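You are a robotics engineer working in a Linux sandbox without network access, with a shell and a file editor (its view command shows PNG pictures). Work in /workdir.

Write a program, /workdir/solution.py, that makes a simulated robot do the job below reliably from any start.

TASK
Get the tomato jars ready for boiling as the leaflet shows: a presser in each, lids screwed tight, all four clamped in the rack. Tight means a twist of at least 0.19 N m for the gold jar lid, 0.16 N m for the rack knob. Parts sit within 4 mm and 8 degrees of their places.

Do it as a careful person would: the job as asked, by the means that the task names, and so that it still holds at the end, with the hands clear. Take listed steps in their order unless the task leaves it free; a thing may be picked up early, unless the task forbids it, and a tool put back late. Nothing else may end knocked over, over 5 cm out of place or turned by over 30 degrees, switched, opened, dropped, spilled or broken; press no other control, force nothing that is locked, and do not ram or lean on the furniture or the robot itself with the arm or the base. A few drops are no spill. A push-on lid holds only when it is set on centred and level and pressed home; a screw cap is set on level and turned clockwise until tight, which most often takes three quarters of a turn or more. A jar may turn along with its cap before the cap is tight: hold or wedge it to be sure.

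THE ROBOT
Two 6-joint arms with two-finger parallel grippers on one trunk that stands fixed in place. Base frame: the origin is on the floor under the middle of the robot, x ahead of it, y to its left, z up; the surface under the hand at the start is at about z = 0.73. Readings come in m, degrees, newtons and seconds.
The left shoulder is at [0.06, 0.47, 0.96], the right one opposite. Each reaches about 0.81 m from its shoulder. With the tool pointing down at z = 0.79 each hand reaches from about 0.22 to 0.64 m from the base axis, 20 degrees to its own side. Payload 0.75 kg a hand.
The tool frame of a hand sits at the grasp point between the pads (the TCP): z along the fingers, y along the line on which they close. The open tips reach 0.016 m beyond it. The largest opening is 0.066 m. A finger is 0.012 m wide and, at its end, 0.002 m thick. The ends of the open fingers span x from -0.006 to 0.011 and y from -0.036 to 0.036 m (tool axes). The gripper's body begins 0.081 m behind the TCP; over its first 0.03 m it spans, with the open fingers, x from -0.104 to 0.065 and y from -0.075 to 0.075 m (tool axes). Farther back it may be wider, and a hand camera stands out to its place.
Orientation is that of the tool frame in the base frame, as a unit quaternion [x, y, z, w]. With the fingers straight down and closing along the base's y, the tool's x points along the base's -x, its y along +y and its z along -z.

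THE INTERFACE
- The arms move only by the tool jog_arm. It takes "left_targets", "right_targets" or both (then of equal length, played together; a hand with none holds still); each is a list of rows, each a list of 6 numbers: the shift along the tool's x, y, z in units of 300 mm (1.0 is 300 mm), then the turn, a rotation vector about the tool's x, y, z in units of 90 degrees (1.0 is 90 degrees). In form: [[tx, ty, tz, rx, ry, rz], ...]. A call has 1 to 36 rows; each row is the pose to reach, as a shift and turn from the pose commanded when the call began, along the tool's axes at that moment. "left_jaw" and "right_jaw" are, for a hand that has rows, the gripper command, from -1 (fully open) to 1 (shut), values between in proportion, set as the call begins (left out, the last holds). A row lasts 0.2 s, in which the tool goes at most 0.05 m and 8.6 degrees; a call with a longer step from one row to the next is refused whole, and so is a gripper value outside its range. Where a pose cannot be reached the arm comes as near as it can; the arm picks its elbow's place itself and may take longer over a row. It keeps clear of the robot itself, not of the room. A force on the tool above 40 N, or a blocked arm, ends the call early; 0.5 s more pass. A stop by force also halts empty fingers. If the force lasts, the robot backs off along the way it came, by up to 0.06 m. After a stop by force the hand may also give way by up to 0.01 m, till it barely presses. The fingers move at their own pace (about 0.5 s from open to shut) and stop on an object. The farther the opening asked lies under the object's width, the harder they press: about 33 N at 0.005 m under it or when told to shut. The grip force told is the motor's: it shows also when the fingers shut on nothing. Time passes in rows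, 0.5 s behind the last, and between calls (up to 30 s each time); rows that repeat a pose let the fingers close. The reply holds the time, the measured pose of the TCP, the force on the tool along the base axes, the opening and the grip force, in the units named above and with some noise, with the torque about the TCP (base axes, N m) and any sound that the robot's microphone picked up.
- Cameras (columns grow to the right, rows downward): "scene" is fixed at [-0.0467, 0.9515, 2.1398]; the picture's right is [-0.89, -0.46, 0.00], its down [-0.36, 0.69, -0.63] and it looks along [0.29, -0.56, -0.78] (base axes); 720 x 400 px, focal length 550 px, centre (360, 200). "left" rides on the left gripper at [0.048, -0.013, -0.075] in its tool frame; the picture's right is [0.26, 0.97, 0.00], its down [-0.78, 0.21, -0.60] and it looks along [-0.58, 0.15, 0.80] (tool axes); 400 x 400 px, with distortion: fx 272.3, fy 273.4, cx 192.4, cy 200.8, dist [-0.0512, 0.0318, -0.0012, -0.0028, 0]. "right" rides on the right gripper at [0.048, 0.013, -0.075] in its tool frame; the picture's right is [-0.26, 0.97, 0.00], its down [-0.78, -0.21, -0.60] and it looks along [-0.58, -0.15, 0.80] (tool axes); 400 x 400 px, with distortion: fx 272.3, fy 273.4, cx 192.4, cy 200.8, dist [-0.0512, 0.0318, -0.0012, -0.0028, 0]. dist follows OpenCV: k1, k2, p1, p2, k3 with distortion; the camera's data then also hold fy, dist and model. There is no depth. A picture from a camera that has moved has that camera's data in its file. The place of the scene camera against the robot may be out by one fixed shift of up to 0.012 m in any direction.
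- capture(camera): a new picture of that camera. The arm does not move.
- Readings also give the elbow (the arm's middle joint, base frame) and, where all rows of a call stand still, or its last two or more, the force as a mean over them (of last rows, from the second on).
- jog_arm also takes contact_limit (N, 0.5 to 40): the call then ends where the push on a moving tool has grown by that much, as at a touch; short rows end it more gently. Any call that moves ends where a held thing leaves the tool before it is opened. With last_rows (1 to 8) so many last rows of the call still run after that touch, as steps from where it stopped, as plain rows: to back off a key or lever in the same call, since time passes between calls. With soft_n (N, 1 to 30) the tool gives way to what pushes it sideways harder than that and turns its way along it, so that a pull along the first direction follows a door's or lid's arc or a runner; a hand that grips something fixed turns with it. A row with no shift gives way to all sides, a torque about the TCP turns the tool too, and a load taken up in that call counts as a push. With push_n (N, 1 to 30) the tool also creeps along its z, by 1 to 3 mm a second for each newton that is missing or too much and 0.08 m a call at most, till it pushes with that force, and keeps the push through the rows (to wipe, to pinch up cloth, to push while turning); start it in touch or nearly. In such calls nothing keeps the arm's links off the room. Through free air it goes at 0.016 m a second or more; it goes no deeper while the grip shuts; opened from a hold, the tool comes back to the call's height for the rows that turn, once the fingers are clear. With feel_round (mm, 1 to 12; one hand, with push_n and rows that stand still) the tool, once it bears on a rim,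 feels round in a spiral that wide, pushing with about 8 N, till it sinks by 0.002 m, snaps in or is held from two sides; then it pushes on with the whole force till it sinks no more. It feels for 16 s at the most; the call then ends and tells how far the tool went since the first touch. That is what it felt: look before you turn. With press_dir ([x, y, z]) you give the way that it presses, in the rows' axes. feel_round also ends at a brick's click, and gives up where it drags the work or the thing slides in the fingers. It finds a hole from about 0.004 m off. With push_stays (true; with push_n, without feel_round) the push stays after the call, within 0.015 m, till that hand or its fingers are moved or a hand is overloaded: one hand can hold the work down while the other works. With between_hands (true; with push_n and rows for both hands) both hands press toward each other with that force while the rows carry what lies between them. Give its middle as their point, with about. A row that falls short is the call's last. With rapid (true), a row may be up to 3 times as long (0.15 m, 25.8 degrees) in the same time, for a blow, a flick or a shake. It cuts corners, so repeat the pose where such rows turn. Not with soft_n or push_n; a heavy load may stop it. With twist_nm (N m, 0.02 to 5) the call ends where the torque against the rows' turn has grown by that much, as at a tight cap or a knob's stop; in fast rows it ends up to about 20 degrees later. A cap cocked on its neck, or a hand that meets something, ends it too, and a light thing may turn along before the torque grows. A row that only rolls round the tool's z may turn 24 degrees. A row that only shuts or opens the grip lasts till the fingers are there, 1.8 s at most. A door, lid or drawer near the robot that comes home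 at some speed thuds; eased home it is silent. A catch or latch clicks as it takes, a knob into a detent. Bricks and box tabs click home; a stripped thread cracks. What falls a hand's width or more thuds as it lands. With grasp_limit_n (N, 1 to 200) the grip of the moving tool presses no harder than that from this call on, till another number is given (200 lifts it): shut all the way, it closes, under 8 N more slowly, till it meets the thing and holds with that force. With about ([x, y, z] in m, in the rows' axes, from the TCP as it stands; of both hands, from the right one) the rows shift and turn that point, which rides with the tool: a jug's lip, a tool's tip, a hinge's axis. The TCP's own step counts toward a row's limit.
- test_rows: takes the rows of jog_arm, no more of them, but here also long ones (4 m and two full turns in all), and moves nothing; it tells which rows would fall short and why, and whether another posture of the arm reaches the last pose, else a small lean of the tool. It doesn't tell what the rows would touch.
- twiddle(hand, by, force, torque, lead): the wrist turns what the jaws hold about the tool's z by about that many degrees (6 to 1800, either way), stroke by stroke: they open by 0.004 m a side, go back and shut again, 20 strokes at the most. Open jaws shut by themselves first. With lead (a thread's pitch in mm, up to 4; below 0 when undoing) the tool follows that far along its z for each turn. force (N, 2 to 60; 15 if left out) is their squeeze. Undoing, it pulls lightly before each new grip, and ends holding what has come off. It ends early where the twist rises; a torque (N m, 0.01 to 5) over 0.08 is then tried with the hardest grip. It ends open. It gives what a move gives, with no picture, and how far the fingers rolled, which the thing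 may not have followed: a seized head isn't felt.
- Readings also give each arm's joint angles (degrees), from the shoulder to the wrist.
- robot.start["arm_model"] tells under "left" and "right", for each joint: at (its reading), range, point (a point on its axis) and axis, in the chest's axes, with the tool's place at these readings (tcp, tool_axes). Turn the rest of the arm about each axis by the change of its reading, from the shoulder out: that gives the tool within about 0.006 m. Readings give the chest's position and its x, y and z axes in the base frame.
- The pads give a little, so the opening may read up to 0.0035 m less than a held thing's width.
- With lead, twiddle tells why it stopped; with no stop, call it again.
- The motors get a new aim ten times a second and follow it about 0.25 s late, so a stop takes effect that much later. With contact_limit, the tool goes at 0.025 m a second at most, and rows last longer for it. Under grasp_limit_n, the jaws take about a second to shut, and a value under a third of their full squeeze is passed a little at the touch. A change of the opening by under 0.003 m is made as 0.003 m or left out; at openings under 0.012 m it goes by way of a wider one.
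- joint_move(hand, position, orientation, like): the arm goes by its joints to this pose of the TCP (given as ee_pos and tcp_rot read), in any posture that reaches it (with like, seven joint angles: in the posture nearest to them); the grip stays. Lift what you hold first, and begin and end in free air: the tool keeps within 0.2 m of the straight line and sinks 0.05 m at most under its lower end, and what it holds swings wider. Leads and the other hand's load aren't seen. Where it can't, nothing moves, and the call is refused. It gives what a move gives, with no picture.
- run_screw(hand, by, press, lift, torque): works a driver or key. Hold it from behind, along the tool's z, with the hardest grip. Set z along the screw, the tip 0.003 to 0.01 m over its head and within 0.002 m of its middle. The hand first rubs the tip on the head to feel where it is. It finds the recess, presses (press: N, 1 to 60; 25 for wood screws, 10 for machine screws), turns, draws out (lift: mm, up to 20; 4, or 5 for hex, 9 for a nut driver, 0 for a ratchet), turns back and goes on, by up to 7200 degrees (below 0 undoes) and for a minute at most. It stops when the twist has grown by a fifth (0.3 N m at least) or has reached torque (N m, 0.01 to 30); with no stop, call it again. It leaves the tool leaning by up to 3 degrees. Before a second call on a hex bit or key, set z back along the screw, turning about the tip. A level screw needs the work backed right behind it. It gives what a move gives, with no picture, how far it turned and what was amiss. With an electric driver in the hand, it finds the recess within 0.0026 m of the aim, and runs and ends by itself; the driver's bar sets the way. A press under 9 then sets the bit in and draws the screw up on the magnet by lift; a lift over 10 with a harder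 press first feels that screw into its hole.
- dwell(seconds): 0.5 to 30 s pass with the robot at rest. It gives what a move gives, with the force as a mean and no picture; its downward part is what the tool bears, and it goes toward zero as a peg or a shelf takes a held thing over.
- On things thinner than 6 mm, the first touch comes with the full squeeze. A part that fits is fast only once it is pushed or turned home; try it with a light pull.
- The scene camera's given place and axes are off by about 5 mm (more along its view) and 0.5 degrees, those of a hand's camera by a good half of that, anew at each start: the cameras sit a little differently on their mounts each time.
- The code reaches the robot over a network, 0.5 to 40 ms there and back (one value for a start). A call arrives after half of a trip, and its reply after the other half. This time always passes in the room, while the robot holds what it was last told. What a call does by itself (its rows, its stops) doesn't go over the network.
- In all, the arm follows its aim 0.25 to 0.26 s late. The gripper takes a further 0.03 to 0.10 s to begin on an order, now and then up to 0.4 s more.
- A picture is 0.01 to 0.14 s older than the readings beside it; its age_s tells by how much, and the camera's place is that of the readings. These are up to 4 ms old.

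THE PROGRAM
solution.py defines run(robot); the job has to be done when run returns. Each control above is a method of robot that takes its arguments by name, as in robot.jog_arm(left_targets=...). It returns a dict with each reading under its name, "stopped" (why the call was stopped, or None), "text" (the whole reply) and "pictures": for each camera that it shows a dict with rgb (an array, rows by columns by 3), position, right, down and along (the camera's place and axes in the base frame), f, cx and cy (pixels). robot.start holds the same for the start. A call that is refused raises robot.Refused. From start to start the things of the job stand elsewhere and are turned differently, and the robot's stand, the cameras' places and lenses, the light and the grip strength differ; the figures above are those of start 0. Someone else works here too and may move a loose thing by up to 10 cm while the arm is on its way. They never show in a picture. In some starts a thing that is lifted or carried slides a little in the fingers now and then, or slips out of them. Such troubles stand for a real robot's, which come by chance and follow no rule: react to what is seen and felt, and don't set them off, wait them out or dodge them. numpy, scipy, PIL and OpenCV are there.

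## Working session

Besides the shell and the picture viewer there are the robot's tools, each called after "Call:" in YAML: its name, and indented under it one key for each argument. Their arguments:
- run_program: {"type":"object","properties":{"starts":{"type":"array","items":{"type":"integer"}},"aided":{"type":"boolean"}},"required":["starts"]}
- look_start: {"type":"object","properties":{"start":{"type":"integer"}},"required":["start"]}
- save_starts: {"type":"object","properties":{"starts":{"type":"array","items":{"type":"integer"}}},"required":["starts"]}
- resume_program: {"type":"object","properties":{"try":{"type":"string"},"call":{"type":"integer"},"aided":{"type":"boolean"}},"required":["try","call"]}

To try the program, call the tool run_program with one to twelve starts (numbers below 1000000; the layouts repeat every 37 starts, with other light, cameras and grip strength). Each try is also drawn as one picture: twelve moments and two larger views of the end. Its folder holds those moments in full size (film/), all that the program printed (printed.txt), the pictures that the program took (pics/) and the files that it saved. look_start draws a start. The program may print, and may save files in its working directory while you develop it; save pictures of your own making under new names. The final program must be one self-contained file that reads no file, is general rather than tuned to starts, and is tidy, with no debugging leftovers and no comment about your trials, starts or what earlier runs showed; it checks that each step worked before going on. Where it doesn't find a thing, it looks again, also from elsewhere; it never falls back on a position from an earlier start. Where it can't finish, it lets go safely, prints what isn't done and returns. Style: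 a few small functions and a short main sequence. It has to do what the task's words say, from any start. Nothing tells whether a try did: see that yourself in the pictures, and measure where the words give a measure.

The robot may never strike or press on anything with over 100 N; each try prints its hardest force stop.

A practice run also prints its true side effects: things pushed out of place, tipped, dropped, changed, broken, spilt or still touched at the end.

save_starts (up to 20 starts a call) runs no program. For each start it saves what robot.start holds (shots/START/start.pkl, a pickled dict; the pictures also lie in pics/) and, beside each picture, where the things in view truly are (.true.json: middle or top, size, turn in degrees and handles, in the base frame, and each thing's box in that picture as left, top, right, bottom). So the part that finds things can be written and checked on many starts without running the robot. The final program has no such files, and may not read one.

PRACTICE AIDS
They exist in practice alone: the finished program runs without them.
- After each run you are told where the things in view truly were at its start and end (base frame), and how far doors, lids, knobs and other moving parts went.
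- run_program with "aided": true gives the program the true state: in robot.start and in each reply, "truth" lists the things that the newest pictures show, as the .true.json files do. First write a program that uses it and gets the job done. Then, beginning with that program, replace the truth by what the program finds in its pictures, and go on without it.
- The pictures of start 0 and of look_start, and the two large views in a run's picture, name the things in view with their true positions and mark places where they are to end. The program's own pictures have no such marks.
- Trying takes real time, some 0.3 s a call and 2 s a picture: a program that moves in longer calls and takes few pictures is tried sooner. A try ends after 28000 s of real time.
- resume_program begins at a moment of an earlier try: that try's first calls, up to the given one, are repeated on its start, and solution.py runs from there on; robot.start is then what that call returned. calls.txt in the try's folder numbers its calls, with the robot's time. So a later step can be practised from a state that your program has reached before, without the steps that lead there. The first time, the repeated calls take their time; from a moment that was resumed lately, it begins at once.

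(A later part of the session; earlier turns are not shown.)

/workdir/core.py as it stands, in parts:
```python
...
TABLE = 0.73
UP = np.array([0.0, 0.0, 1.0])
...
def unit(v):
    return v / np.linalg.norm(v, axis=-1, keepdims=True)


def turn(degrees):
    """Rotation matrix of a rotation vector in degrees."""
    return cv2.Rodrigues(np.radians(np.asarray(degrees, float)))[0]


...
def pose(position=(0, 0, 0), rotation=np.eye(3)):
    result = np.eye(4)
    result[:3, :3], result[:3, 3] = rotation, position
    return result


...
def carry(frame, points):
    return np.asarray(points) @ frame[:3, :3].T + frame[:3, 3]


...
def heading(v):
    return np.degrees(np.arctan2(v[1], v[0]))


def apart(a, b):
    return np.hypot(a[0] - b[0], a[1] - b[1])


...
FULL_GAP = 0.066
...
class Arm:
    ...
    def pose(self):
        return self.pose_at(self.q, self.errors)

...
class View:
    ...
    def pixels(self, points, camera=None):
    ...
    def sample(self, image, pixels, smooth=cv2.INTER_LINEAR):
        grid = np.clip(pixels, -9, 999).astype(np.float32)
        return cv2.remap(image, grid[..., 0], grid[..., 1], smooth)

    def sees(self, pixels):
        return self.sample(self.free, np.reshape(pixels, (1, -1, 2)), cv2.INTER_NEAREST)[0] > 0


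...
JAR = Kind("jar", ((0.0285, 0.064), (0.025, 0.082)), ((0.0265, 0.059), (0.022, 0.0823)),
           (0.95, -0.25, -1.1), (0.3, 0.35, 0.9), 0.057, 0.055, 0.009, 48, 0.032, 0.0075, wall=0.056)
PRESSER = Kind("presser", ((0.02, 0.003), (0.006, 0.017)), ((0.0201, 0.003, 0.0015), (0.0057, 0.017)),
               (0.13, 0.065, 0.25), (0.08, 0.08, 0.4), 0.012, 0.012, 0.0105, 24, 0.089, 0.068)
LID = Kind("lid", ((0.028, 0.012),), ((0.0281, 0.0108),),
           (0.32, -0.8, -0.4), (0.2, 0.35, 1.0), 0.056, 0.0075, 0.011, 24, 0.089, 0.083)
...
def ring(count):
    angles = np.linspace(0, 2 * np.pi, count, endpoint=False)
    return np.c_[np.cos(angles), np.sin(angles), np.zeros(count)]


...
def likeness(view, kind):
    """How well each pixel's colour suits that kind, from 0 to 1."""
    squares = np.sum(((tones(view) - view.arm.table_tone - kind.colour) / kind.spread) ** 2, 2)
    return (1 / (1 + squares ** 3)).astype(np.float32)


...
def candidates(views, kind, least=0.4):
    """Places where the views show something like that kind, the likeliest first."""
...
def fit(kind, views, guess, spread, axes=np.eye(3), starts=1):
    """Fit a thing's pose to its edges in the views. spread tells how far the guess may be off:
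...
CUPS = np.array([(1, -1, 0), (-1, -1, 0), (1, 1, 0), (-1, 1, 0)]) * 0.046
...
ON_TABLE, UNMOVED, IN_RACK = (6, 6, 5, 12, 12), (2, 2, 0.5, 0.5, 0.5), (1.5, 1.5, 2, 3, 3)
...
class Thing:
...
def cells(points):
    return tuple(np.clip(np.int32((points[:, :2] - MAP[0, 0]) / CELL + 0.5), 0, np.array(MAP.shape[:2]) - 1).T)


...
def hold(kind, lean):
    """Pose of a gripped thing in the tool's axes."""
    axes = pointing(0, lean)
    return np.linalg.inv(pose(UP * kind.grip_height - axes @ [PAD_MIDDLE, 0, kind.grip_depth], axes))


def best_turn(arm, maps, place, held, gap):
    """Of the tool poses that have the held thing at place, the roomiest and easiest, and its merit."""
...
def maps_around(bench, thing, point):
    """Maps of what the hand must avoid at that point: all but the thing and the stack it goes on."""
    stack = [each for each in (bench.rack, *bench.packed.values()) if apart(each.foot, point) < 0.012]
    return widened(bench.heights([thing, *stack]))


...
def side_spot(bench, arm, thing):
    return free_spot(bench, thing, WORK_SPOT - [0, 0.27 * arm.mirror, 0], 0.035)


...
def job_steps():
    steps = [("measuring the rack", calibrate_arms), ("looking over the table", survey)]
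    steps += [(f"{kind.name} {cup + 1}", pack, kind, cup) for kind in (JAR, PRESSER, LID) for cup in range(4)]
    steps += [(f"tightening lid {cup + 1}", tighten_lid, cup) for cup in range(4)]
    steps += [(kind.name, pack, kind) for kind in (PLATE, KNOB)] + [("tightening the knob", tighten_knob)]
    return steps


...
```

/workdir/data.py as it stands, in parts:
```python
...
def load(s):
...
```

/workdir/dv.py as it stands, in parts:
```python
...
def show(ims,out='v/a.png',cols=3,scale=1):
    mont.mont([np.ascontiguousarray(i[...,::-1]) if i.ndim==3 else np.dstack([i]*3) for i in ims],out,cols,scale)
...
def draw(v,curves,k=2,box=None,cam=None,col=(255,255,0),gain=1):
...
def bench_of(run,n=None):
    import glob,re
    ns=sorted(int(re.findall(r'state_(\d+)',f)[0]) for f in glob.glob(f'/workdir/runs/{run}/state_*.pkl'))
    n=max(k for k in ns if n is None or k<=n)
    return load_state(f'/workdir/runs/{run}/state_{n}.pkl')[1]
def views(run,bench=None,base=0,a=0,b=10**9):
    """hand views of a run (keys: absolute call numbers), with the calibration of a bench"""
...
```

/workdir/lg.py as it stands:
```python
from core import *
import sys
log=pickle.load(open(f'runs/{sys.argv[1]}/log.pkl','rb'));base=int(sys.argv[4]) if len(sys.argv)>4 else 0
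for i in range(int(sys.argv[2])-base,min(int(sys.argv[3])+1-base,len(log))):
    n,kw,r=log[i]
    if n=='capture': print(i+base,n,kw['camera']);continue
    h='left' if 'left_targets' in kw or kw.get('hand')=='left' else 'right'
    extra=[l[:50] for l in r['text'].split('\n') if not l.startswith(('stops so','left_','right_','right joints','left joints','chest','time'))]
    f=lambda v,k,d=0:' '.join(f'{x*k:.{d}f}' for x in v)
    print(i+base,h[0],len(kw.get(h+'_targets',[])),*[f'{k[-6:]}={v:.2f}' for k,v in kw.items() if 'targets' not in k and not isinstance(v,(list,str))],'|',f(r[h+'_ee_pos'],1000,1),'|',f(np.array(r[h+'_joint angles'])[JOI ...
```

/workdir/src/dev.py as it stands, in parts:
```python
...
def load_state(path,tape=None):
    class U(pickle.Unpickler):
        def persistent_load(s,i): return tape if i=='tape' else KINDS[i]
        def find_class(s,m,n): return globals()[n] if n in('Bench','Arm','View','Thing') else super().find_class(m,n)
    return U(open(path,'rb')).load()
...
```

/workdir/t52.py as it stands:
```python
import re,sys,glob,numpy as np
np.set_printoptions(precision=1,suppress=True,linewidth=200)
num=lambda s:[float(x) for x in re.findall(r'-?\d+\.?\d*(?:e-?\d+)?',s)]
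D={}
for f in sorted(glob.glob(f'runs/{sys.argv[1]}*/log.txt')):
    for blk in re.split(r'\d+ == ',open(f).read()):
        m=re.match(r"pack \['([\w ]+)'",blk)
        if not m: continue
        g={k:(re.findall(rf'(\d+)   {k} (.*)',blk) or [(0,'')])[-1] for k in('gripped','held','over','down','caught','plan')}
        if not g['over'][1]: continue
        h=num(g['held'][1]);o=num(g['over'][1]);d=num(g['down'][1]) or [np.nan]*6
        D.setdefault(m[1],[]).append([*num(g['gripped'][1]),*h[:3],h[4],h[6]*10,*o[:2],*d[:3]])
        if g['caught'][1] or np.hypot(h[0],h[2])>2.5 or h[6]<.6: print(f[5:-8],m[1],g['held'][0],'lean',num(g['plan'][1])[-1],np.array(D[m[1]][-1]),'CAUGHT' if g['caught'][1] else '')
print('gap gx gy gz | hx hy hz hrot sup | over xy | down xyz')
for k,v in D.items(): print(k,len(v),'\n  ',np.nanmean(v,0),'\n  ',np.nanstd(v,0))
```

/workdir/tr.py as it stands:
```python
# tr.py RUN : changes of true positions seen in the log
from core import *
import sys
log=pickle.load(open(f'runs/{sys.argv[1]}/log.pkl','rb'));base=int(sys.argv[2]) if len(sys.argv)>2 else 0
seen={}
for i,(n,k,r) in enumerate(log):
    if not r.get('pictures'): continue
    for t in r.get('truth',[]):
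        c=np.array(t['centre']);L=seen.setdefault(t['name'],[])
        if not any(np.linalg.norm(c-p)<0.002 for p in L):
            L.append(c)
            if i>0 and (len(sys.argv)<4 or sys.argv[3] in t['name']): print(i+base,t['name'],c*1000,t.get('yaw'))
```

```bash
cd /workdir && python tr.py 037_start1 0 "gold" | tail -12;  awk '/tighten_lid \[1/{f=1} f' runs/037_start2/log.txt | grep -v survey | head -62 | cut -c1-190
```

```text
440 gold jar lid [341. -57. 839.] -98.0
448 gold jar lid [344. -56. 819.] -99.0
467 gold jar lid [254. -38. 838.] -66.0
476 gold jar lid [287. -97. 743.] -72.0
497 gold jar lid [362.  32. 837.] 49.0
505 gold jar lid [361.  33. 819.] 49.0
525 gold jar lid [271.  49. 835.] 56.0
534 gold jar lid [271.  50. 819.] 56.0
578 gold jar lid [344. -54. 815.] -115.0
593 gold jar lid [345. -58. 815.] -161.0
994 gold jar lid [288. -99. 743.] -72.0
1121 gold jar lid [346. -55. 815.] 157.0
550 == tighten_lid [1]
550   fit lid [240.99 -36.2  813.31] 1.2 0.86
555   watch [-0.96  0.34  0.56] 0.93
573   rub 32.5 0 [-0.55  2.25 -2.96] [0.23 0.23 0.22 0.23 0.19 0.26 0.22 0.18 0.21 0.14 0.15 0.17] [-1.1, -2.9, 26.2]
587   rub 32.5 1 [ 0.76  1.79 -0.09] [0.22 0.25 0.39 0.44 0.35 0.42] [-7.3, -16.4, 32.1]
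589    twist 0.227 angle 354 jar -96
600   rub 32.5 -1 [ 0.71 -2.99 -0.33] [0.23 0.3  0.38 0.35 0.43 0.39] [4.4, 8.6, 31.7]
602    twist 0.21 angle 354 jar -148
612   stopped [0.35 0.36 0.4 ]
614    twist 0.21 angle 354 jar -180
625   rub 32.5 -1 [ 1.38 -3.6   0.1 ] [0.32 0.36 0.33 0.31 0.43 0.37] [2.6, 3.5, 31.2]
627    twist 0.197 angle 354 jar 127
627   twist 0.211
632 rack [291.45   3.12] 0.86
632   fit lid [238.88 -38.47 811.47] 6.9 0.8
632 TROUBLE a lid has not gone down on its thread
660 rack [291.27   3.74] 0.94
660 == tighten_lid [1]
664 rack [291.48   3.31] 0.9
664   fit lid [238.83 -38.26 811.24] 6.4 0.82
669   watch [-0.78  0.29  0.49] 0.93
685   rub 32.5 0 [-0.59  1.34 -1.03] [0.35 0.34 0.32 0.36 0.34 0.38 0.37 0.36 0.41 0.32 0.38 0.33] [-1.7, -6.3, 31.7]
699   rub 32.5 1 [-0.97  2.35  0.04] [0.32 0.52 0.4  0.35 0.43 0.35] [-4.4, -12.0, 32.5]
701    twist 0.23 angle 360 jar 112
712   rub 32.5 -1 [-0.58 -2.47 -0.02] [0.28 0.32 0.43 0.36 0.43 0.42] [3.6, 5.6, 32.7]
714    twist 0.207 angle 361 jar 60
729   rub 32.5 1 [2.06 3.26 0.14] [0.32 0.39 0.51 0.35 0.35 0.6 ] [-1.8, -7.9, 34.2]
731    twist 0.28 angle 367 jar 14
731   twist 0.239
736 rack [291.32   3.41] 0.87
736   fit lid [238.14 -35.16 811.2 ] 6.2 0.83
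736 TROUBLE a lid has not gone down on its thread
764 rack [291.38   3.44] 0.95
764 == tighten_lid [1]
768 rack [291.49   3.33] 0.9
768   fit lid [238.52 -35.34 810.42] 4.5 0.85
773   watch [-0.68  0.71  0.35] 0.94
791   rub 32.5 0 [ 1.   -0.11 -0.25] [0.35 0.37 0.38 0.32 0.37 0.34 0.33 0.32 0.33 0.38 0.32 0.33] [1.5, 0.3, 29.1]
799   stopped []
801    twist 0 angle 360 jar 51
812   rub 32.5 -1 [ 2.53 -3.02 -0.25] [0.33 0.44 0.37 0.41 0.41 0.42] [2.0, 3.0, 32.0]
814    twist 0.173 angle 359 jar -3
823   stopped [0.32]
825    twist 0.173 angle 359 jar -13
836   rub 32.5 -1 [ 2.08 -2.2   0.17] [0.33 0.45 0.36 0.31 0.49 0.43] [5.8, 11.3, 33.9]
838    twist 0.207 angle 359 jar -66
849   rub 32.5 1 [2.28 2.27 0.36] [0.33 0.38 0.42 0.46 0.44 0.43] [2.2, 0.3, 34.8]
851    twist 0.193 angle 360 jar -118
865   rub 32.5 -1 [ 2.29 -2.49  0.15] [0.32 0.37 0.39 0.39 0.4  0.34] [5.9, 11.3, 32.2]
867    twist 0.143 angle 359 jar -171
878   rub 32.5 1 [1.21 2.75 0.11] [0.32 0.29 0.35 0.31 0.45 0.45] [-1.1, -6.1, 35.3]
880    twist 0.167 angle 360 jar 137
892   rub 32.5 -1 [ 0.4  -3.13  0.05] [0.36 0.27 0.45 0.36 0.38 0.4 ] [0.5, 0.3, 28.8]
894    twist 0.16 angle 359 jar 84
908   rub 32.5 1 [2.82 3.49 0.51] [0.35 0.39 0.38 0.42 0.4  0.42] [1.3, -5.5, 38.3]
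910    twist 0.163 angle 359 jar 31
923   rub 32.5 -1 [ 2.13 -3.64  0.06] [0.29 0.38 0.43 0.44 0.46 0.42] [3.9, 7.1, 34.6]
925    twist 0.193 angle 359 jar -22
925   twist 0.198
930 rack [291.47   3.49] 0.88
930   fit lid [239.84 -38.03 809.15] 3.4 0.85
930 done tightening lid 2 1693s
```

```bash
cd /workdir && grep slid runs/037_start1/log.txt | head -2; python tr.py 037_start1 0 "boiling"; python lg.py 037_start1 470 474; awk '/tighten_lid \[2/{f=1} f' runs/037_start7/log.txt | grep -v survey | head -32 | cut -c1-150; grep -H "^[0-9]*   twist" runs/037*/log.txt | awk '{printf "%s %s; ", substr($1,15,3), $3}'
```

```text
83   slid [357.58  18.34 730.  ] [364.84   9.59 729.67] [8.8, 9.6, -6.6]
84   slid [300.   0. 730.] [293.66  -0.34 729.64] [7.4, 12.8, -9.3]
89 boiling rack [283. -55. 794.] -96.0
171 boiling rack [307.  -3. 794.] -100.0
470 r 4 | 252.6 -33.4 840.0 | 66 32 86 0 61 2 | 55.1 | 2 3 1 | -0.01
471 r 9 | 254.9 -30.0 834.3 | 66 33 86 -0 59 2 | 54.9 | -0 -1 10 | -0.01
472 r 10 push_n=8.00 _round=4.00 | 254.5 -31.5 828.6 | 66 33 86 -0 59 2 | 53.8 | -0 1 2 | 0.04 the right tool went since the first touch: [-0.000 stopped in row 8 (right hand): it sank and bears a
473 r 3 ht_jaw=-0.91 | 254.9 -31.6 828.6 | 66 33 86 -0 59 2 | 62.9 | 0 2 0 | 0.06
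474 r 7 | 254.6 -32.4 886.3 | 66 29 83 -0 68 2 | 62.9 | -1 -1 -6 | -0.04
648 == tighten_lid [2]
653 rack [288.91 -37.83] 0.96
653   fit lid [336.1    8.92 814.13] 0.8 0.94
658   watch [ 0.14 -1.43 -0.08] 0.92
662   stopped []
675   rub 32.5 1 [ 1.15 -3.21 -1.22] [0.07 0.03 0.05 0.06 0.05 0.11] [-5.8, 7.7, 32.5]
677    twist -inf angle 416 jar -72
688   stopped [0.05 0.07 0.1  0.09]
690    twist -inf angle 461 jar -70
702   rub 32.5 1 [ 0.52 -4.28 -1.31] [0.06 0.05 0.09 0.05 0.04 0.07] [-4.6, 4.6, 35.0]
704    twist -inf angle 517 jar -68
711   stopped []
713    twist -inf angle 517 jar -68
731   rub 32.5 1 [ 3.26 -3.65 -0.63] [0.04 0.08 0.03 0.11 0.   0.02] [-2.5, 5.0, 32.0]
733    twist -inf angle 218 jar -69
748   rub 32.5 -1 [ 0.5   3.93 -0.28] [0.09 0.06 0.09 0.05 0.05 0.16] [2.1, -4.4, 30.9]
750    twist -inf angle 274 jar -67
761   rub 32.5 1 [ 2.05 -3.85 -1.01] [0.06 0.1  0.07 0.05 0.06 0.08] [-4.2, 5.3, 28.7]
763    twist -inf angle 329 jar -66
777   rub 32.5 -1 [-2.21 -1.39 -0.05] [0.09 0.21 0.22 0.21 0.19 0.26] [4.6, -9.3, 34.4]
779    twist -inf angle 348 jar -98
793   rub 32.5 1 [ 2.72 -5.25  0.06] [0.25 0.21 0.14 0.26 0.17 0.15] [-0.3, -0.6, 29.4]
795    twist -inf angle 349 jar -149
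811   rub 32.5 -1 [-1.19  1.07  0.32] [0.22 0.32 0.22 0.22 0.34 0.24] [-0.7, -1.3, 31.0]
813    twist -inf angle 351 jar 162
826   rub 32.5 1 [ 2.71 -3.52  0.04] [0.2  0.24 0.28 0.28 0.32 0.28] [-2.8, 5.7, 35.1]
828    twist -inf angle 352 jar 110
839   rub 32.5 -1 [-0.96  1.53  0.44] [0.23 0.27 0.33 0.32 0.29 0.34] [2.6, -6.2, 30.9]
841    twist -inf angle 352 jar 58
841   twist 0.0
846 rack [288.86 -37.64] 0.95
846   fit lid [335.02   8.21 810.34] 1.0 0.95
1/l 0.266; 1/l 0.296; 1/l 0.332; 1/l 0.336; 1/l 0.371; 10/ 0.275; 10/ 0.245; 10/ 0.291; 10/ 0.254; 12/ 0.289; 12/ 0.237; 12/ 0.282; 12/ 0.278; 2/l 0.276; 2/l 0.211; 2/l 0.239; 2/l 0.198; 2/l 0.23; 2/l 0.258; 4/l 0.224; 4/l 0.273; 4/l 0.276; 4/l 0.232; 6/l 0.313; 6/l 0.242; 6/l 0.267; 6/l 0.282; 7/l 0.252; 7/l 0.246; 7/l 0.0; 7/l 0.1; 7/l 0.078; 7/l 0.151; 9/l 0.261; 9/l 0.259; 9/l 0.263; 9/l 0.252; 
```

```bash
cd /workdir && cat > keep.sh <<'E'
#!/bin/bash
# keeps big logs as parts; restores missing ones
for d in /workdir/runs/0{3[4-9],4?}_*; do [ -d $d ] || continue
 if [ -f $d/log.pkl ]; then [ -f $d/part_aa ] || { [ $(stat -c %s $d/log.pkl) -gt 35000000 ] && split -b 30M $d/log.pkl $d/part_; }
 elif [ -f $d/part_aa ]; then cat $d/part_* > $d/log.pkl; fi
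done
E
bash keep.sh; python lg.py 037_start7 659 663; python lg.py 037_start7 683 688; python lg.py 037_start7 708 711
cat > t55.py <<'E'
# gather rack views after each step, with truth
from dv import *
import glob,re
out=[]
for run in sorted(glob.glob('runs/037_*')+glob.glob('runs/034_*')):
    try: log=pickle.load(open(run+'/log.pkl','rb'))
    except FileNotFoundError: continue
    for f in sorted(glob.glob(run+'/state_*.pkl'),key=lambda f:int(re.findall(r'state_(\d+)',f)[0])):
        n=int(re.findall(r'state_(\d+)',f)[0])
        if log[n][0]=='capture': out.append((f,log[n][2]['truth']+log[n-2][2].get('truth',[])))
pickle.dump(out,open('v/states.pkl','wb'));print(len(out))
E
python t55.py; du -sh runs/037_start4; ls -la runs/037_start4 | head -12
```

```text
659 l 8 | 335.4 5.8 849.7 | 58 43 64 5 72 162 | 43.8 | 0 -2 4 | 0.1
660 l 6 | 335.9 5.0 844.9 | 58 44 64 5 71 162 | 43.8 | 5 -7 8 | -0.04
661 l 7 | 335.6 5.0 844.4 | 58 44 64 5 71 162 | 43.8 | -3 6 24 | -0.17
662 l 7 | 335.8 5.0 845.0 | 58 44 64 5 71 162 | 43.8 | 3 -4 4 | -0.05 stopped in row 6 (left hand): the force on the too
663 l 4 | 338.4 2.0 864.0 | 58 42 63 4 72 162 | 43.8 | 3 -4 -5 | 0.1
683 l 7 | 335.0 4.4 843.6 | 58 44 64 4 71 27 | 44.2 | 11 -18 32 | 0.04
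684 l 2 | 334.6 4.9 843.5 | 58 44 64 4 71 19 | 43.8 | 6 -11 32 | 0.05
685 l 2 | 333.8 6.2 843.7 | 58 44 64 4 71 10 | 43.8 | 5 -9 31 | 0.07
686 l 2 | 333.9 6.5 843.6 | 58 44 64 4 71 1 | 43.8 | 5 -7 31 | 0.1
687 l 2 | 334.0 6.7 843.5 | 58 44 64 4 71 -8 | 43.8 | 8 -12 33 | 0.09
688 l 2 | 334.5 7.1 843.7 | 58 44 64 4 71 -14 | 43.5 | -2 4 2 | -0.16 stopped in row 2 (left hand): the force on the too
708 l 7 | 336.4 4.9 842.5 | 58 44 64 4 70 28 | 43.5 | -2 6 28 | -0.24
709 l 7 | 336.4 4.9 842.4 | 58 44 64 4 70 28 | 43.5 | -0 1 31 | -0.06
710 l 7 | 336.3 5.0 842.4 | 58 44 64 4 70 28 | 43.8 | -7 12 31 | 0.06
711 l 7 | 336.8 5.7 843.2 | 58 44 64 4 71 28 | 43.5 | 3 -3 4 | -0.03 stopped in row 5 (left hand): the force on the too
285
229M	runs/037_start4
total 195780
drwxr-xr-x  4 agent agent     4096 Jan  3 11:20 .
drwxr-xr-x 65 agent agent     4096 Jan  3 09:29 ..
-rw-r--r--  1 agent agent    21660 Jan  1  1970 calls.txt
drwxr-xr-x  2 agent agent     4096 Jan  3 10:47 film
-rw-r--r--  1 agent agent  1479374 Jan  1  1970 film.png
-rw-r--r--  1 agent agent 42179310 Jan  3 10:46 log.pkl
-rw-r--r--  1 agent agent    11903 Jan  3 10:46 log.txt
-rw-r--r--  1 agent agent 31457280 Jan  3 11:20 part_aa
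-rw-r--r--  1 agent agent 10722030 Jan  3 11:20 part_ab
drwxr-xr-x  2 agent agent    16384 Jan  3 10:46 pics
-rw-r--r--  1 agent agent        0 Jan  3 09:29 printed.txt
```

```bash
cd /workdir && cat > t56.py <<'E'
from dv import *
ims=[]
for run,a,b,c in(('037_start3',228,244,[.519,.351,.767]),('037_start23',206,222,[.514,.173,.767])):
    V=views(run,None,0,a,b)
    for n,v in V.items():
        if v.sees(v.pixels(np.array([c])))[0]: ims.append(draw(v,[],4,(c,55)));print(run,n)
show(ims,cols=4)
E
python t56.py
```

```text
037_start3 234
037_start3 240
037_start3 242
037_start23 212
037_start23 220
```

View /workdir/v/a.png

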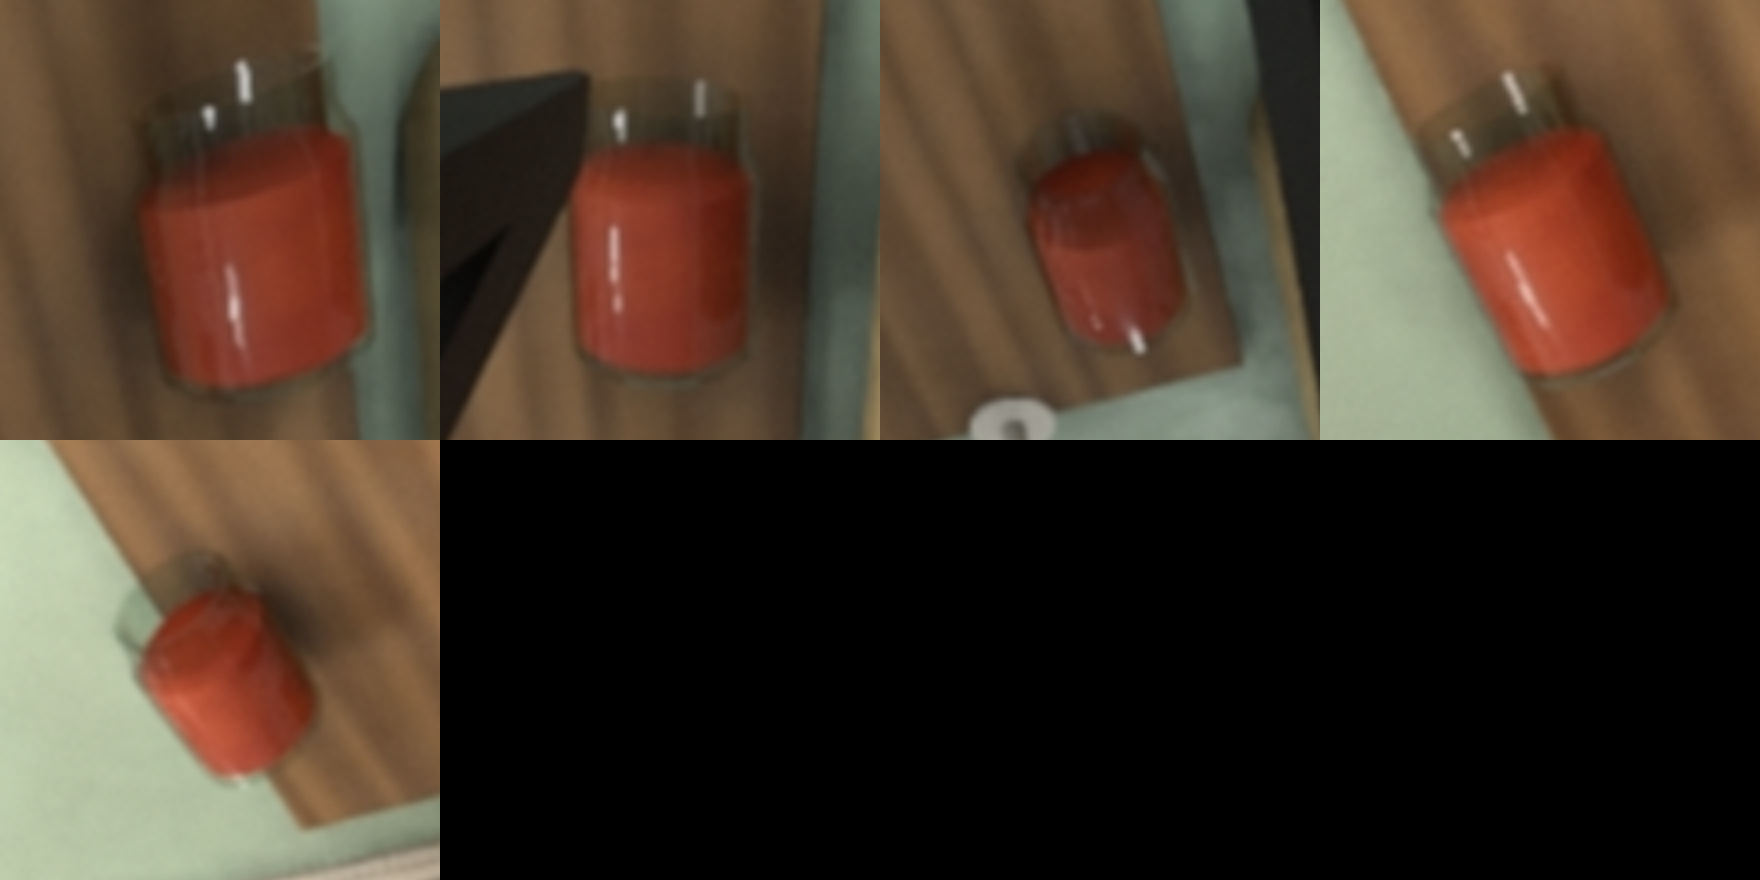

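```bash
cd /workdir && cat > t57.py <<'E'
from dv import *
S=pickle.load(open('v/states.pkl','rb'));R={}
def tint(kind,place,views):
    r,h=kind.rings[0][:2];pts=carry(place,np.r_[ring(24)*r*0.8,ring(24)*r*0.55]+UP*h);vals=[]
    for v in views:
        px=v.pixels(pts);vals+=list(v.sample(likeness(v,kind),px[None])[0][v.sees(px)])
    return np.mean(vals) if vals else 0
for f,T in S:
    step,b=load_state(f)
    if not 3<=step<=13: continue
    arm,V=b.rack_views
    rk=[t for t in T if t['name']=='boiling rack']
    if not rk or V is None: continue
    off=b.rack.foot-rk[0]['centre']
    for (kind,cup),jar in b.packed.items():
        if kind is not JAR or (LID,cup) in b.packed: continue
        cupc=np.r_[carry(b.rack.place,CUPS[cup])[:2],TABLE+JAR.seat]
        t=min((t for t in T if t['name']=='small tomato jar'),key=lambda t:apart(t['centre']+off,cupc));c=t['centre']+off
        if apart(c,cupc)>0.01: continue
        top=lambda p:carry(p,UP*0.082)
        p1,s1=fit(JAR,V,jar.place,IN_RACK,starts=4)
        p2,s2=fit(JAR,V,pose(cupc),(1.2,1.2,0.7,0.3,0.3),starts=4)
        p3,s3=fit(JAR,V,pose(cupc),(1.2,1.2,0.7,0.3,0.3),starts=0)
        p4,s4=fit(JAR,V,pose(cupc),(.3,.3,0.5,0.1,0.1),starts=0)
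        for k,p in dict(cup=cupc,foot=p1[:3,3],mouth=top(p1),up4=top(p2),up0=top(p3),tight=top(p4),tightfoot=p4[:3,3]).items(): R.setdefault(k,[]).append([*(p-c)[:2]*1000,s1,s2,s4,step,cup])
for k,v in R.items():
    v=np.array(v);e=np.hypot(v[:,0],v[:,1]);print(k,len(e),v[:,:2].mean(0),np.percentile(e,[50,90,99,100]))
print(np.percentile(v[:,2:5],[0,1,10,50],axis=0))
E
time python t57.py
```

```text
cup 458 [-0.44  0.55] [1.5  2.11 2.62 2.87]
foot 458 [-0.81  0.47] [1.25 2.99 5.41 6.26]
mouth 458 [-0.11 -0.22] [0.77 1.78 2.95 3.72]
up4 458 [-0.11 -0.09] [0.7  1.43 2.11 3.04]
up0 458 [-0.13 -0.09] [0.7  1.45 2.08 3.82]
tight 458 [-0.15  0.04] [0.72 1.38 1.82 2.48]
tightfoot 458 [-0.2   0.09] [0.74 1.38 1.83 2.54]
[[0.52 0.57 0.54]
 [0.6  0.59 0.56]
 [0.65 0.64 0.62]
 [0.76 0.76 0.74]]
real	1m50.798s
user	1m48.923s
sys	0m0.881s
```

```bash
cd /workdir && cat > t58.py <<'E'
from dv import *
S=pickle.load(open('v/states.pkl','rb'));R={}
def tint(kind,place,views):
    r,h=kind.rings[0][:2];pts=carry(place,np.r_[ring(24)*r*0.8,ring(24)*r*0.55]+UP*h);vals=[]
    for v in views:
        px=v.pixels(pts);vals+=list(v.sample(likeness(v,kind),px[None])[0][v.sees(px)])
    return np.mean(vals) if vals else 0
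steps=job_steps()
for f,T in S:
    step,b=load_state(f);arm,V=b.rack_views
    if V is None: continue
    for tag,k in(('there',step-1),('absent',step)):
        if k>=len(steps): continue
        name,fn,*d=steps[k]
        if fn is tighten_lid and tag=='there': kind,cup,tag=LID,d[0],'tight'
        elif fn is pack: kind,cup=(d+[None])[:2]
        else: continue
        if (JAR,cup) in b.packed and kind is not JAR:
            b.packed[JAR,cup].place=fit(JAR,V,pose(np.r_[carry(b.rack.place,CUPS[cup])[:2],TABLE+JAR.seat]),(.5,.5,.5,.1,.1),starts=0)[0]
        seat=b.seat(kind,cup)
        if kind is JAR: seat=np.r_[carry(b.rack.place,CUPS[cup])[:2],TABLE+JAR.seat]
        p,s=fit(kind,V,pose(seat),IN_RACK,starts=8);h=kind.rings[0][1]
        m=(carry(p,UP*h)-seat-UP*h)*1000
        R.setdefault((kind.name,tag),[]).append([s,tint(kind,p,V),Thing(kind,p).tilt,np.hypot(*m[:2]),m[2]])
        if tag!='absent' and (s<.6 or R[kind.name,tag][-1][1]<.4): print(f,name,np.array(R[kind.name,tag][-1]))
print('support tint tilt xy z: min / median / max')
for k,v in sorted(R.items()): print(k,len(v),*np.percentile(v,[0,50,100],axis=0).T)
E
time python t58.py
```

```text
runs/037_start1/state_478.pkl lid 2 [ 0.59  0.    2.67  4.34 -6.86]
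support tint tilt xy z: min / median / max
('clamp plate', 'absent') 10 [0.27 0.31 0.37] [0.17 0.19 0.21] [0.53 1.84 4.9 ] [0.37 0.97 1.61] [-3.25 -1.66 -0.28]
('clamp plate', 'there') 10 [0.85 0.87 0.88] [0.9  0.95 0.97] [0.03 0.11 0.25] [0.39 0.74 1.11] [0.03 0.64 0.84]
('jar', 'absent') 54 [0.26 0.36 0.49] [0. 0. 0.] [0.39 2.6  6.6 ] [0.23 2.81 6.95] [-4.07 -0.92  3.13]
('jar', 'there') 70 [0.69 0.8  0.87] [0.61 0.9  0.97] [0.15 0.85 2.22] [0.15 1.38 2.19] [-1.59 -0.92  1.73]
('knob', 'absent') 10 [0.11 0.16 0.22] [0.17 0.2  0.25] [0.43 2.42 5.01] [0.42 1.29 2.64] [-0.76  1.63  3.3 ]
('knob', 'there') 10 [0.73 0.77 0.8 ] [0.84 0.93 0.98] [0.09 0.29 1.06] [0.11 0.26 0.77] [-0.23  0.04  0.31]
('lid', 'absent') 52 [0.41 0.53 0.63] [0.   0.   0.02] [ 0.2   5.72 11.16] [1.8  3.66 4.77] [-8.89 -4.76  0.05]
('lid', 'there') 52 [0.59 0.94 0.97] [0.   0.98 1.  ] [0.06 0.72 4.03] [0.07 1.06 4.34] [-6.86  0.52  2.32]
('lid', 'tight') 45 [0.8  0.94 0.97] [0.8  0.99 1.  ] [0.18 0.63 4.04] [0.23 1.77 3.53] [-4.22 -3.27 -1.52]
('presser', 'absent') 55 [0.38 0.43 0.57] [0.   0.   0.09] [0.27 3.48 7.74] [0.04 1.93 3.91] [-3.17  0.65  7.33]
('presser', 'there') 52 [0.82 0.94 0.96] [0.66 0.88 1.  ] [0.13 0.59 1.46] [0.26 1.42 3.39] [0.3  1.37 2.28]
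real	1m25.600s
user	1m22.405s
sys	0m2.410s
```

```bash
cd /workdir && cat > t59.py <<'E'
from dv import *
for run,a,b,c in(('037_start3',228,255,[.519,.351,.767]),('037_start3',256,283,[.519,.351,.767]),('037_start23',206,233,[.514,.173,.767])):
    V=list(views(run,None,0,a,b).values());C=candidates(V,JAR,0.3);print(len(V),np.array(C)*1000)
    spot=min(C,key=lambda s:apart(s,c))
    rim=spot+UP*0.059+JAR.radius*ring(8)
    showing=[v for v in V if v.sees(v.pixels(rim)).mean()>.6 and unit(v.camera[:3,3]-spot)[2]>.55]
    print(len(showing),fit(JAR,showing,pose(spot),(4,4,4,6,6),starts=4)[1]);t0=time.time();res=[]
    for yaw in range(0,360,20):
        ax=turn(UP*yaw)@turn([0,90,0]);g=pose(spot+UP*JAR.radius-ax[:,2]*0.031,ax)
        p,s=fit(JAR,showing,g,(4,4,4,6,6),ax,starts=4);res.append((s,yaw,heading(p[:3,2]),Thing(JAR,p).tilt,*carry(p,UP*0.041)*1000))
    print(np.array(sorted(res)[::-1][:7]),time.time()-t0)
E
time python t59.py
```

```text
12 [[248. -44. 735.]
 [336. -48. 735.]
 [528. 352. 735.]
 [342.  42. 735.]]
3 0.4811673252443409
[[   0.71  160.   -179.94   89.19  521.35  350.89  767.78]
 [   0.71  180.   -179.85   89.23  521.33  350.87  767.76]
 [   0.58  200.   -174.26   92.59  520.47  349.49  768.35]
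 [   0.52  280.    -88.62   81.74  528.95  344.05  776.65]
 [   0.51  340.     -0.02   91.23  536.65  350.61  768.02]
 [   0.51    0.      1.51   91.59  536.72  350.89  767.9 ]
 [   0.5    20.      3.14   91.53  537.04  351.06  767.8 ]] 2.7114291191101074
12 [[248. -44. 735.]
 [528. 352. 735.]
 [336. -48. 735.]
 [342.  44. 735.]]
3 0.46801516474327
[[   0.71  160.   -179.81   89.31  521.57  350.64  767.73]
 [   0.71  180.   -179.63   89.29  521.5   350.6   767.78]
 [   0.63  200.   -176.55   90.36  520.61  349.68  768.39]
 [   0.52    0.      1.89   92.47  536.92  350.8   767.65]
 [   0.51  340.      0.05   91.63  537.    350.49  767.77]
 [   0.51   20.      3.4    91.3   537.4   351.08  767.61]
 [   0.48  280.    -88.01   81.96  529.17  342.56  767.12]] 2.7768747806549072
12 [[258. -52. 735.]
 [346. -36. 735.]
 [520. 174. 735.]
 [328.  54. 735.]]
3 0.4435022846774021
[[   0.71  200.   -174.33   89.74  514.68  171.43  768.42]
 [   0.71  180.   -176.28   89.51  514.59  171.65  768.37]
 [   0.68  160.   -177.54   96.15  512.83  172.05  768.61]
 [   0.55    0.      3.1    94.6   529.59  172.74  767.81]
 [   0.54  340.      1.34   95.44  529.1   172.55  768.37]
 [   0.54   20.      6.52   94.19  529.45  172.95  768.32]
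 [   0.5    80.     93.38   89.3   524.89  180.57  758.23]] 2.905670166015625
real	0m19.111s
user	0m18.793s
sys	0m0.517s
```

```bash
cd /workdir && cat > t60.py <<'E'
from dv import *
b=bench_of('037_start3',217);arm=b.arms[0];b.loose=[t for t in b.loose if t.kind not in(JAR,PRESSER)]
for x,y in((.6,.3),(.52,.35),(.5,.17),(.4,.15),(.35,.3),(.62,.1)):
    row=[]
    for yaw in range(0,360,30):
        ax=turn(UP*yaw)@turn([0,90,0]);c=np.array([x,y,0]);c[2]=b.ground[cells(c[None])][0]+JAR.radius
        j=Thing(JAR,pose(c-ax[:,2]*0.041,ax));maps=maps_around(b,j,j.foot);ok=[]
        for lean in (-90,-60,-52,-44,-36,36,44,52,60,90):
            if best_turn(arm,maps,j.place,hold(JAR,lean),FULL_GAP)[1] is not None: ok.append(lean)
        row.append('%d/%d'%(max([l for l in ok if l<0],default=0),min([l for l in ok if l>0],default=0)))
    print(x,y,*row)
j=Thing(JAR,pose(c));spot=side_spot(b,arm,j);maps=maps_around(b,j,spot)
print(spot,[(l,round(best_turn(arm,maps,pose(spot),hold(JAR,l),.064)[0])) for l in range(-76,77,8) if best_turn(arm,maps,pose(spot),hold(JAR,l),.064)[1] is not None]);print(arm.limits)
E
time python t60.py
```

```text
0.6 0.3 0/90 -90/90 -90/90 -90/90 -90/90 -60/90 -44/60 -36/44 -36/44 -52/52 -90/90 0/90
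0.52 0.35 -90/90 -90/90 -90/90 -90/90 -60/90 -60/0 -52/90 -36/44 -36/44 -36/44 -52/52 0/90
0.5 0.17 -90/90 -52/52 -36/44 -36/44 -44/52 -52/90 -44/44 -36/60 -36/52 -60/52 -90/90 0/90
0.4 0.15 -52/52 -36/44 -36/44 -36/44 -52/60 -52/90 -44/60 -52/60 -90/90 -90/90 -90/60 0/60
0.35 0.3 -44/52 -44/52 -36/44 -36/44 -44/52 -90/90 -44/90 -36/60 -36/44 -36/44 -44/52 -44/52
0.62 0.1 0/0 0/0 -90/90 -44/52 -44/52 -44/0 -36/44 -44/52 -90/90 -90/90 0/0 0/0
[0.3  0.27 0.73] [(-52, 15), (-44, 15), (-36, 15), (-28, 15), (-20, 15), (-12, 15), (-4, 15), (4, 15), (12, 15), (20, 14), (28, 14), (36, 14), (44, 14), (52, 14), (60, 13), (68, 13)]
[[-175.  175.]
 [-104.   70.]
 [   2.  178.]
 [-175.  175.]
 [-105.  126.]
 [-175.  175.]]
real	0m49.667s
user	0m56.845s
sys	0m0.332s
```

```bash
cd /workdir && python t52.py 037; grep -h -A1 "friction" runs/037*/log.txt | grep friction | tr '\n' ';'; for s in 10 12 2 4 6 9; do echo; echo -n "$s: "; grep "rub 32.5 0" runs/037_start$s/log.txt | sed 's/.*\] \[\(.*\)\] \[.*/\1/' | awk '{s=0;for(i=1;i<=NF;i++)s+=$i; printf "%.3f ", s/NF}'; done
```

```text
037_start1 lid 467 lean 0.0 [55.1  3.3 -0.  11.3  0.1  0.1 -0.5  0.4  9.4 -0.3  0.1  1.8  2.1 -1.6] CAUGHT
037_start12 clamp plate 821 lean 16.0 [22.7  1.4 -0.   8.   1.  -0.1 -0.2 -0.7  9.6 -0.   0.7  1.6  1.3  0.3] CAUGHT
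037_start2 presser 345 lean 0.0 [10.7  1.3 -0.1  9.3  0.1  0.2  3.8 -0.   9.7 -0.5  0.2 -0.6 -2.6  1.8] 
037_start2 lid 424 lean 12.0 [54.8  5.5  0.1 11.8 -0.7 -0.1 -0.7  0.3  9.8 -0.2 -0.1  1.2 -0.1  1.7] CAUGHT
037_start2 clamp plate 1102 lean 28.0 [22.2  4.3  0.1  9.8 -0.5 -0.1 -0.4 -0.2  9.6 -0.7  0.2  0.7  2.2  0.3] CAUGHT
037_start4 presser 237 lean 12.0 [10.5  2.1 -0.  10.   0.6  0.1  0.   1.6  9.5 -0.8 -0.5  1.6 -4.3 -0.1] CAUGHT
037_start4 presser 335 lean 17.44 [10.5  2.9  0.1 10.9  1.5  0.   3.1  0.2  9.3 -0.4  0.2 -0.5  0.1  1. ] 
037_start4 clamp plate 766 lean 8.0 [22.6  1.8  0.   6.9 -0.2 -0.  -0.2 -0.3  9.2 -0.   0.3  0.4  1.1  1.3] CAUGHT
037_start6 jar 170 lean 16.0 [56.   2.   0.2  9.   2.6 -1.6  0.4 -0.5  6.5 -0.1  1.1 -2.1 -2.9  2.6] 
037_start6 jar 240 lean 16.0 [56.   3.4  0.   8.6  1.   0.9 -2.8 -0.1  6.7 -0.8  0.1  1.9  1.4  1.6] 
037_start6 presser 308 lean 8.0 [10.4  2.7  0.1 10.8  0.3 -0.   0.2 -0.   9.4 -0.2  0.1  0.7 -3.   0.9] CAUGHT
037_start6 presser 338 lean 0.0 [10.6  2.2 -0.1  9.5 -0.   0.1  3.   0.1  9.2 -0.5 -0.3 -0.9 -0.1  1.3] 
037_start7 jar 218 lean 32.0 [56.   2.8  0.4  8.9 -2.5 -0.3  0.9 -2.4  6.8 -0.2  0.3 -0.4 -3.1  0.9] 
037_start9 presser 263 lean 0.0 [10.6  3.7 -0.2  8.8 -3.9  0.1 -0.9 -0.5  9.5  0.4  0.2  3.  -2.7  1.5] 
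gap gx gy gz | hx hy hz hrot sup | over xy | down xyz
jar 38 
   [55.9  3.   0.   9.1  0.  -0.  -0.4 -0.2  7.4 -0.   0.1  0.2 -1.   0.1] 
   [0.2 0.6 0.2 1.  1.  0.4 0.6 0.9 0.7 0.6 0.6 1.  1.  0.8]
presser 32 
   [10.6  3.  -0.  10.4 -0.2  0.1  0.  -0.1  9.3 -0.2 -0.   0.7 -1.6  1.3] 
   [0.2 0.8 0.1 1.  0.9 0.1 1.2 0.6 0.3 0.5 0.6 1.  1.1 0.4]
lid 32 
   [55.1  3.2  0.  11.  -0.1 -0.1 -0.4  0.2  9.7 -0.1 -0.1  0.6  1.   1. ] 
   [0.3 0.7 0.  1.  0.7 0.2 0.8 0.7 0.3 0.4 0.4 1.  1.2 0.7]
clamp plate 6 
   [22.6  2.6  0.   7.9 -0.1 -0.  -0.2 -0.5  9.2 -0.1  0.5  0.7  1.1  0.5] 
   [0.2 1.  0.  1.  0.5 0.  0.1 0.4 0.5 0.3 0.3 0.5 0.7 0.4]
knob 6 
   [34.4  3.1 -0.   8.8 -0.9 -0.4  0.7 -0.8  7.9  0.  -0.1  0.9  0.6 -0.5] 
   [0.4 0.8 0.  1.4 0.5 0.1 0.5 0.3 0.6 0.5 0.4 0.2 0.4 0.8]
831   friction 0.1;872   friction 0.113;1160   friction 0.108;822   friction 0.12;898   friction 0.077;874   friction 0.112;
10: 0.163 0.163 0.165 0.184 
12: 0.136 0.141 0.243 0.260 
2: 0.197 0.202 0.355 0.345 0.167 0.144 
4: 0.160 0.145 0.092 0.075 
6: 0.061 0.076 0.142 0.158 
9: 0.152 0.145 0.094 0.109 
```

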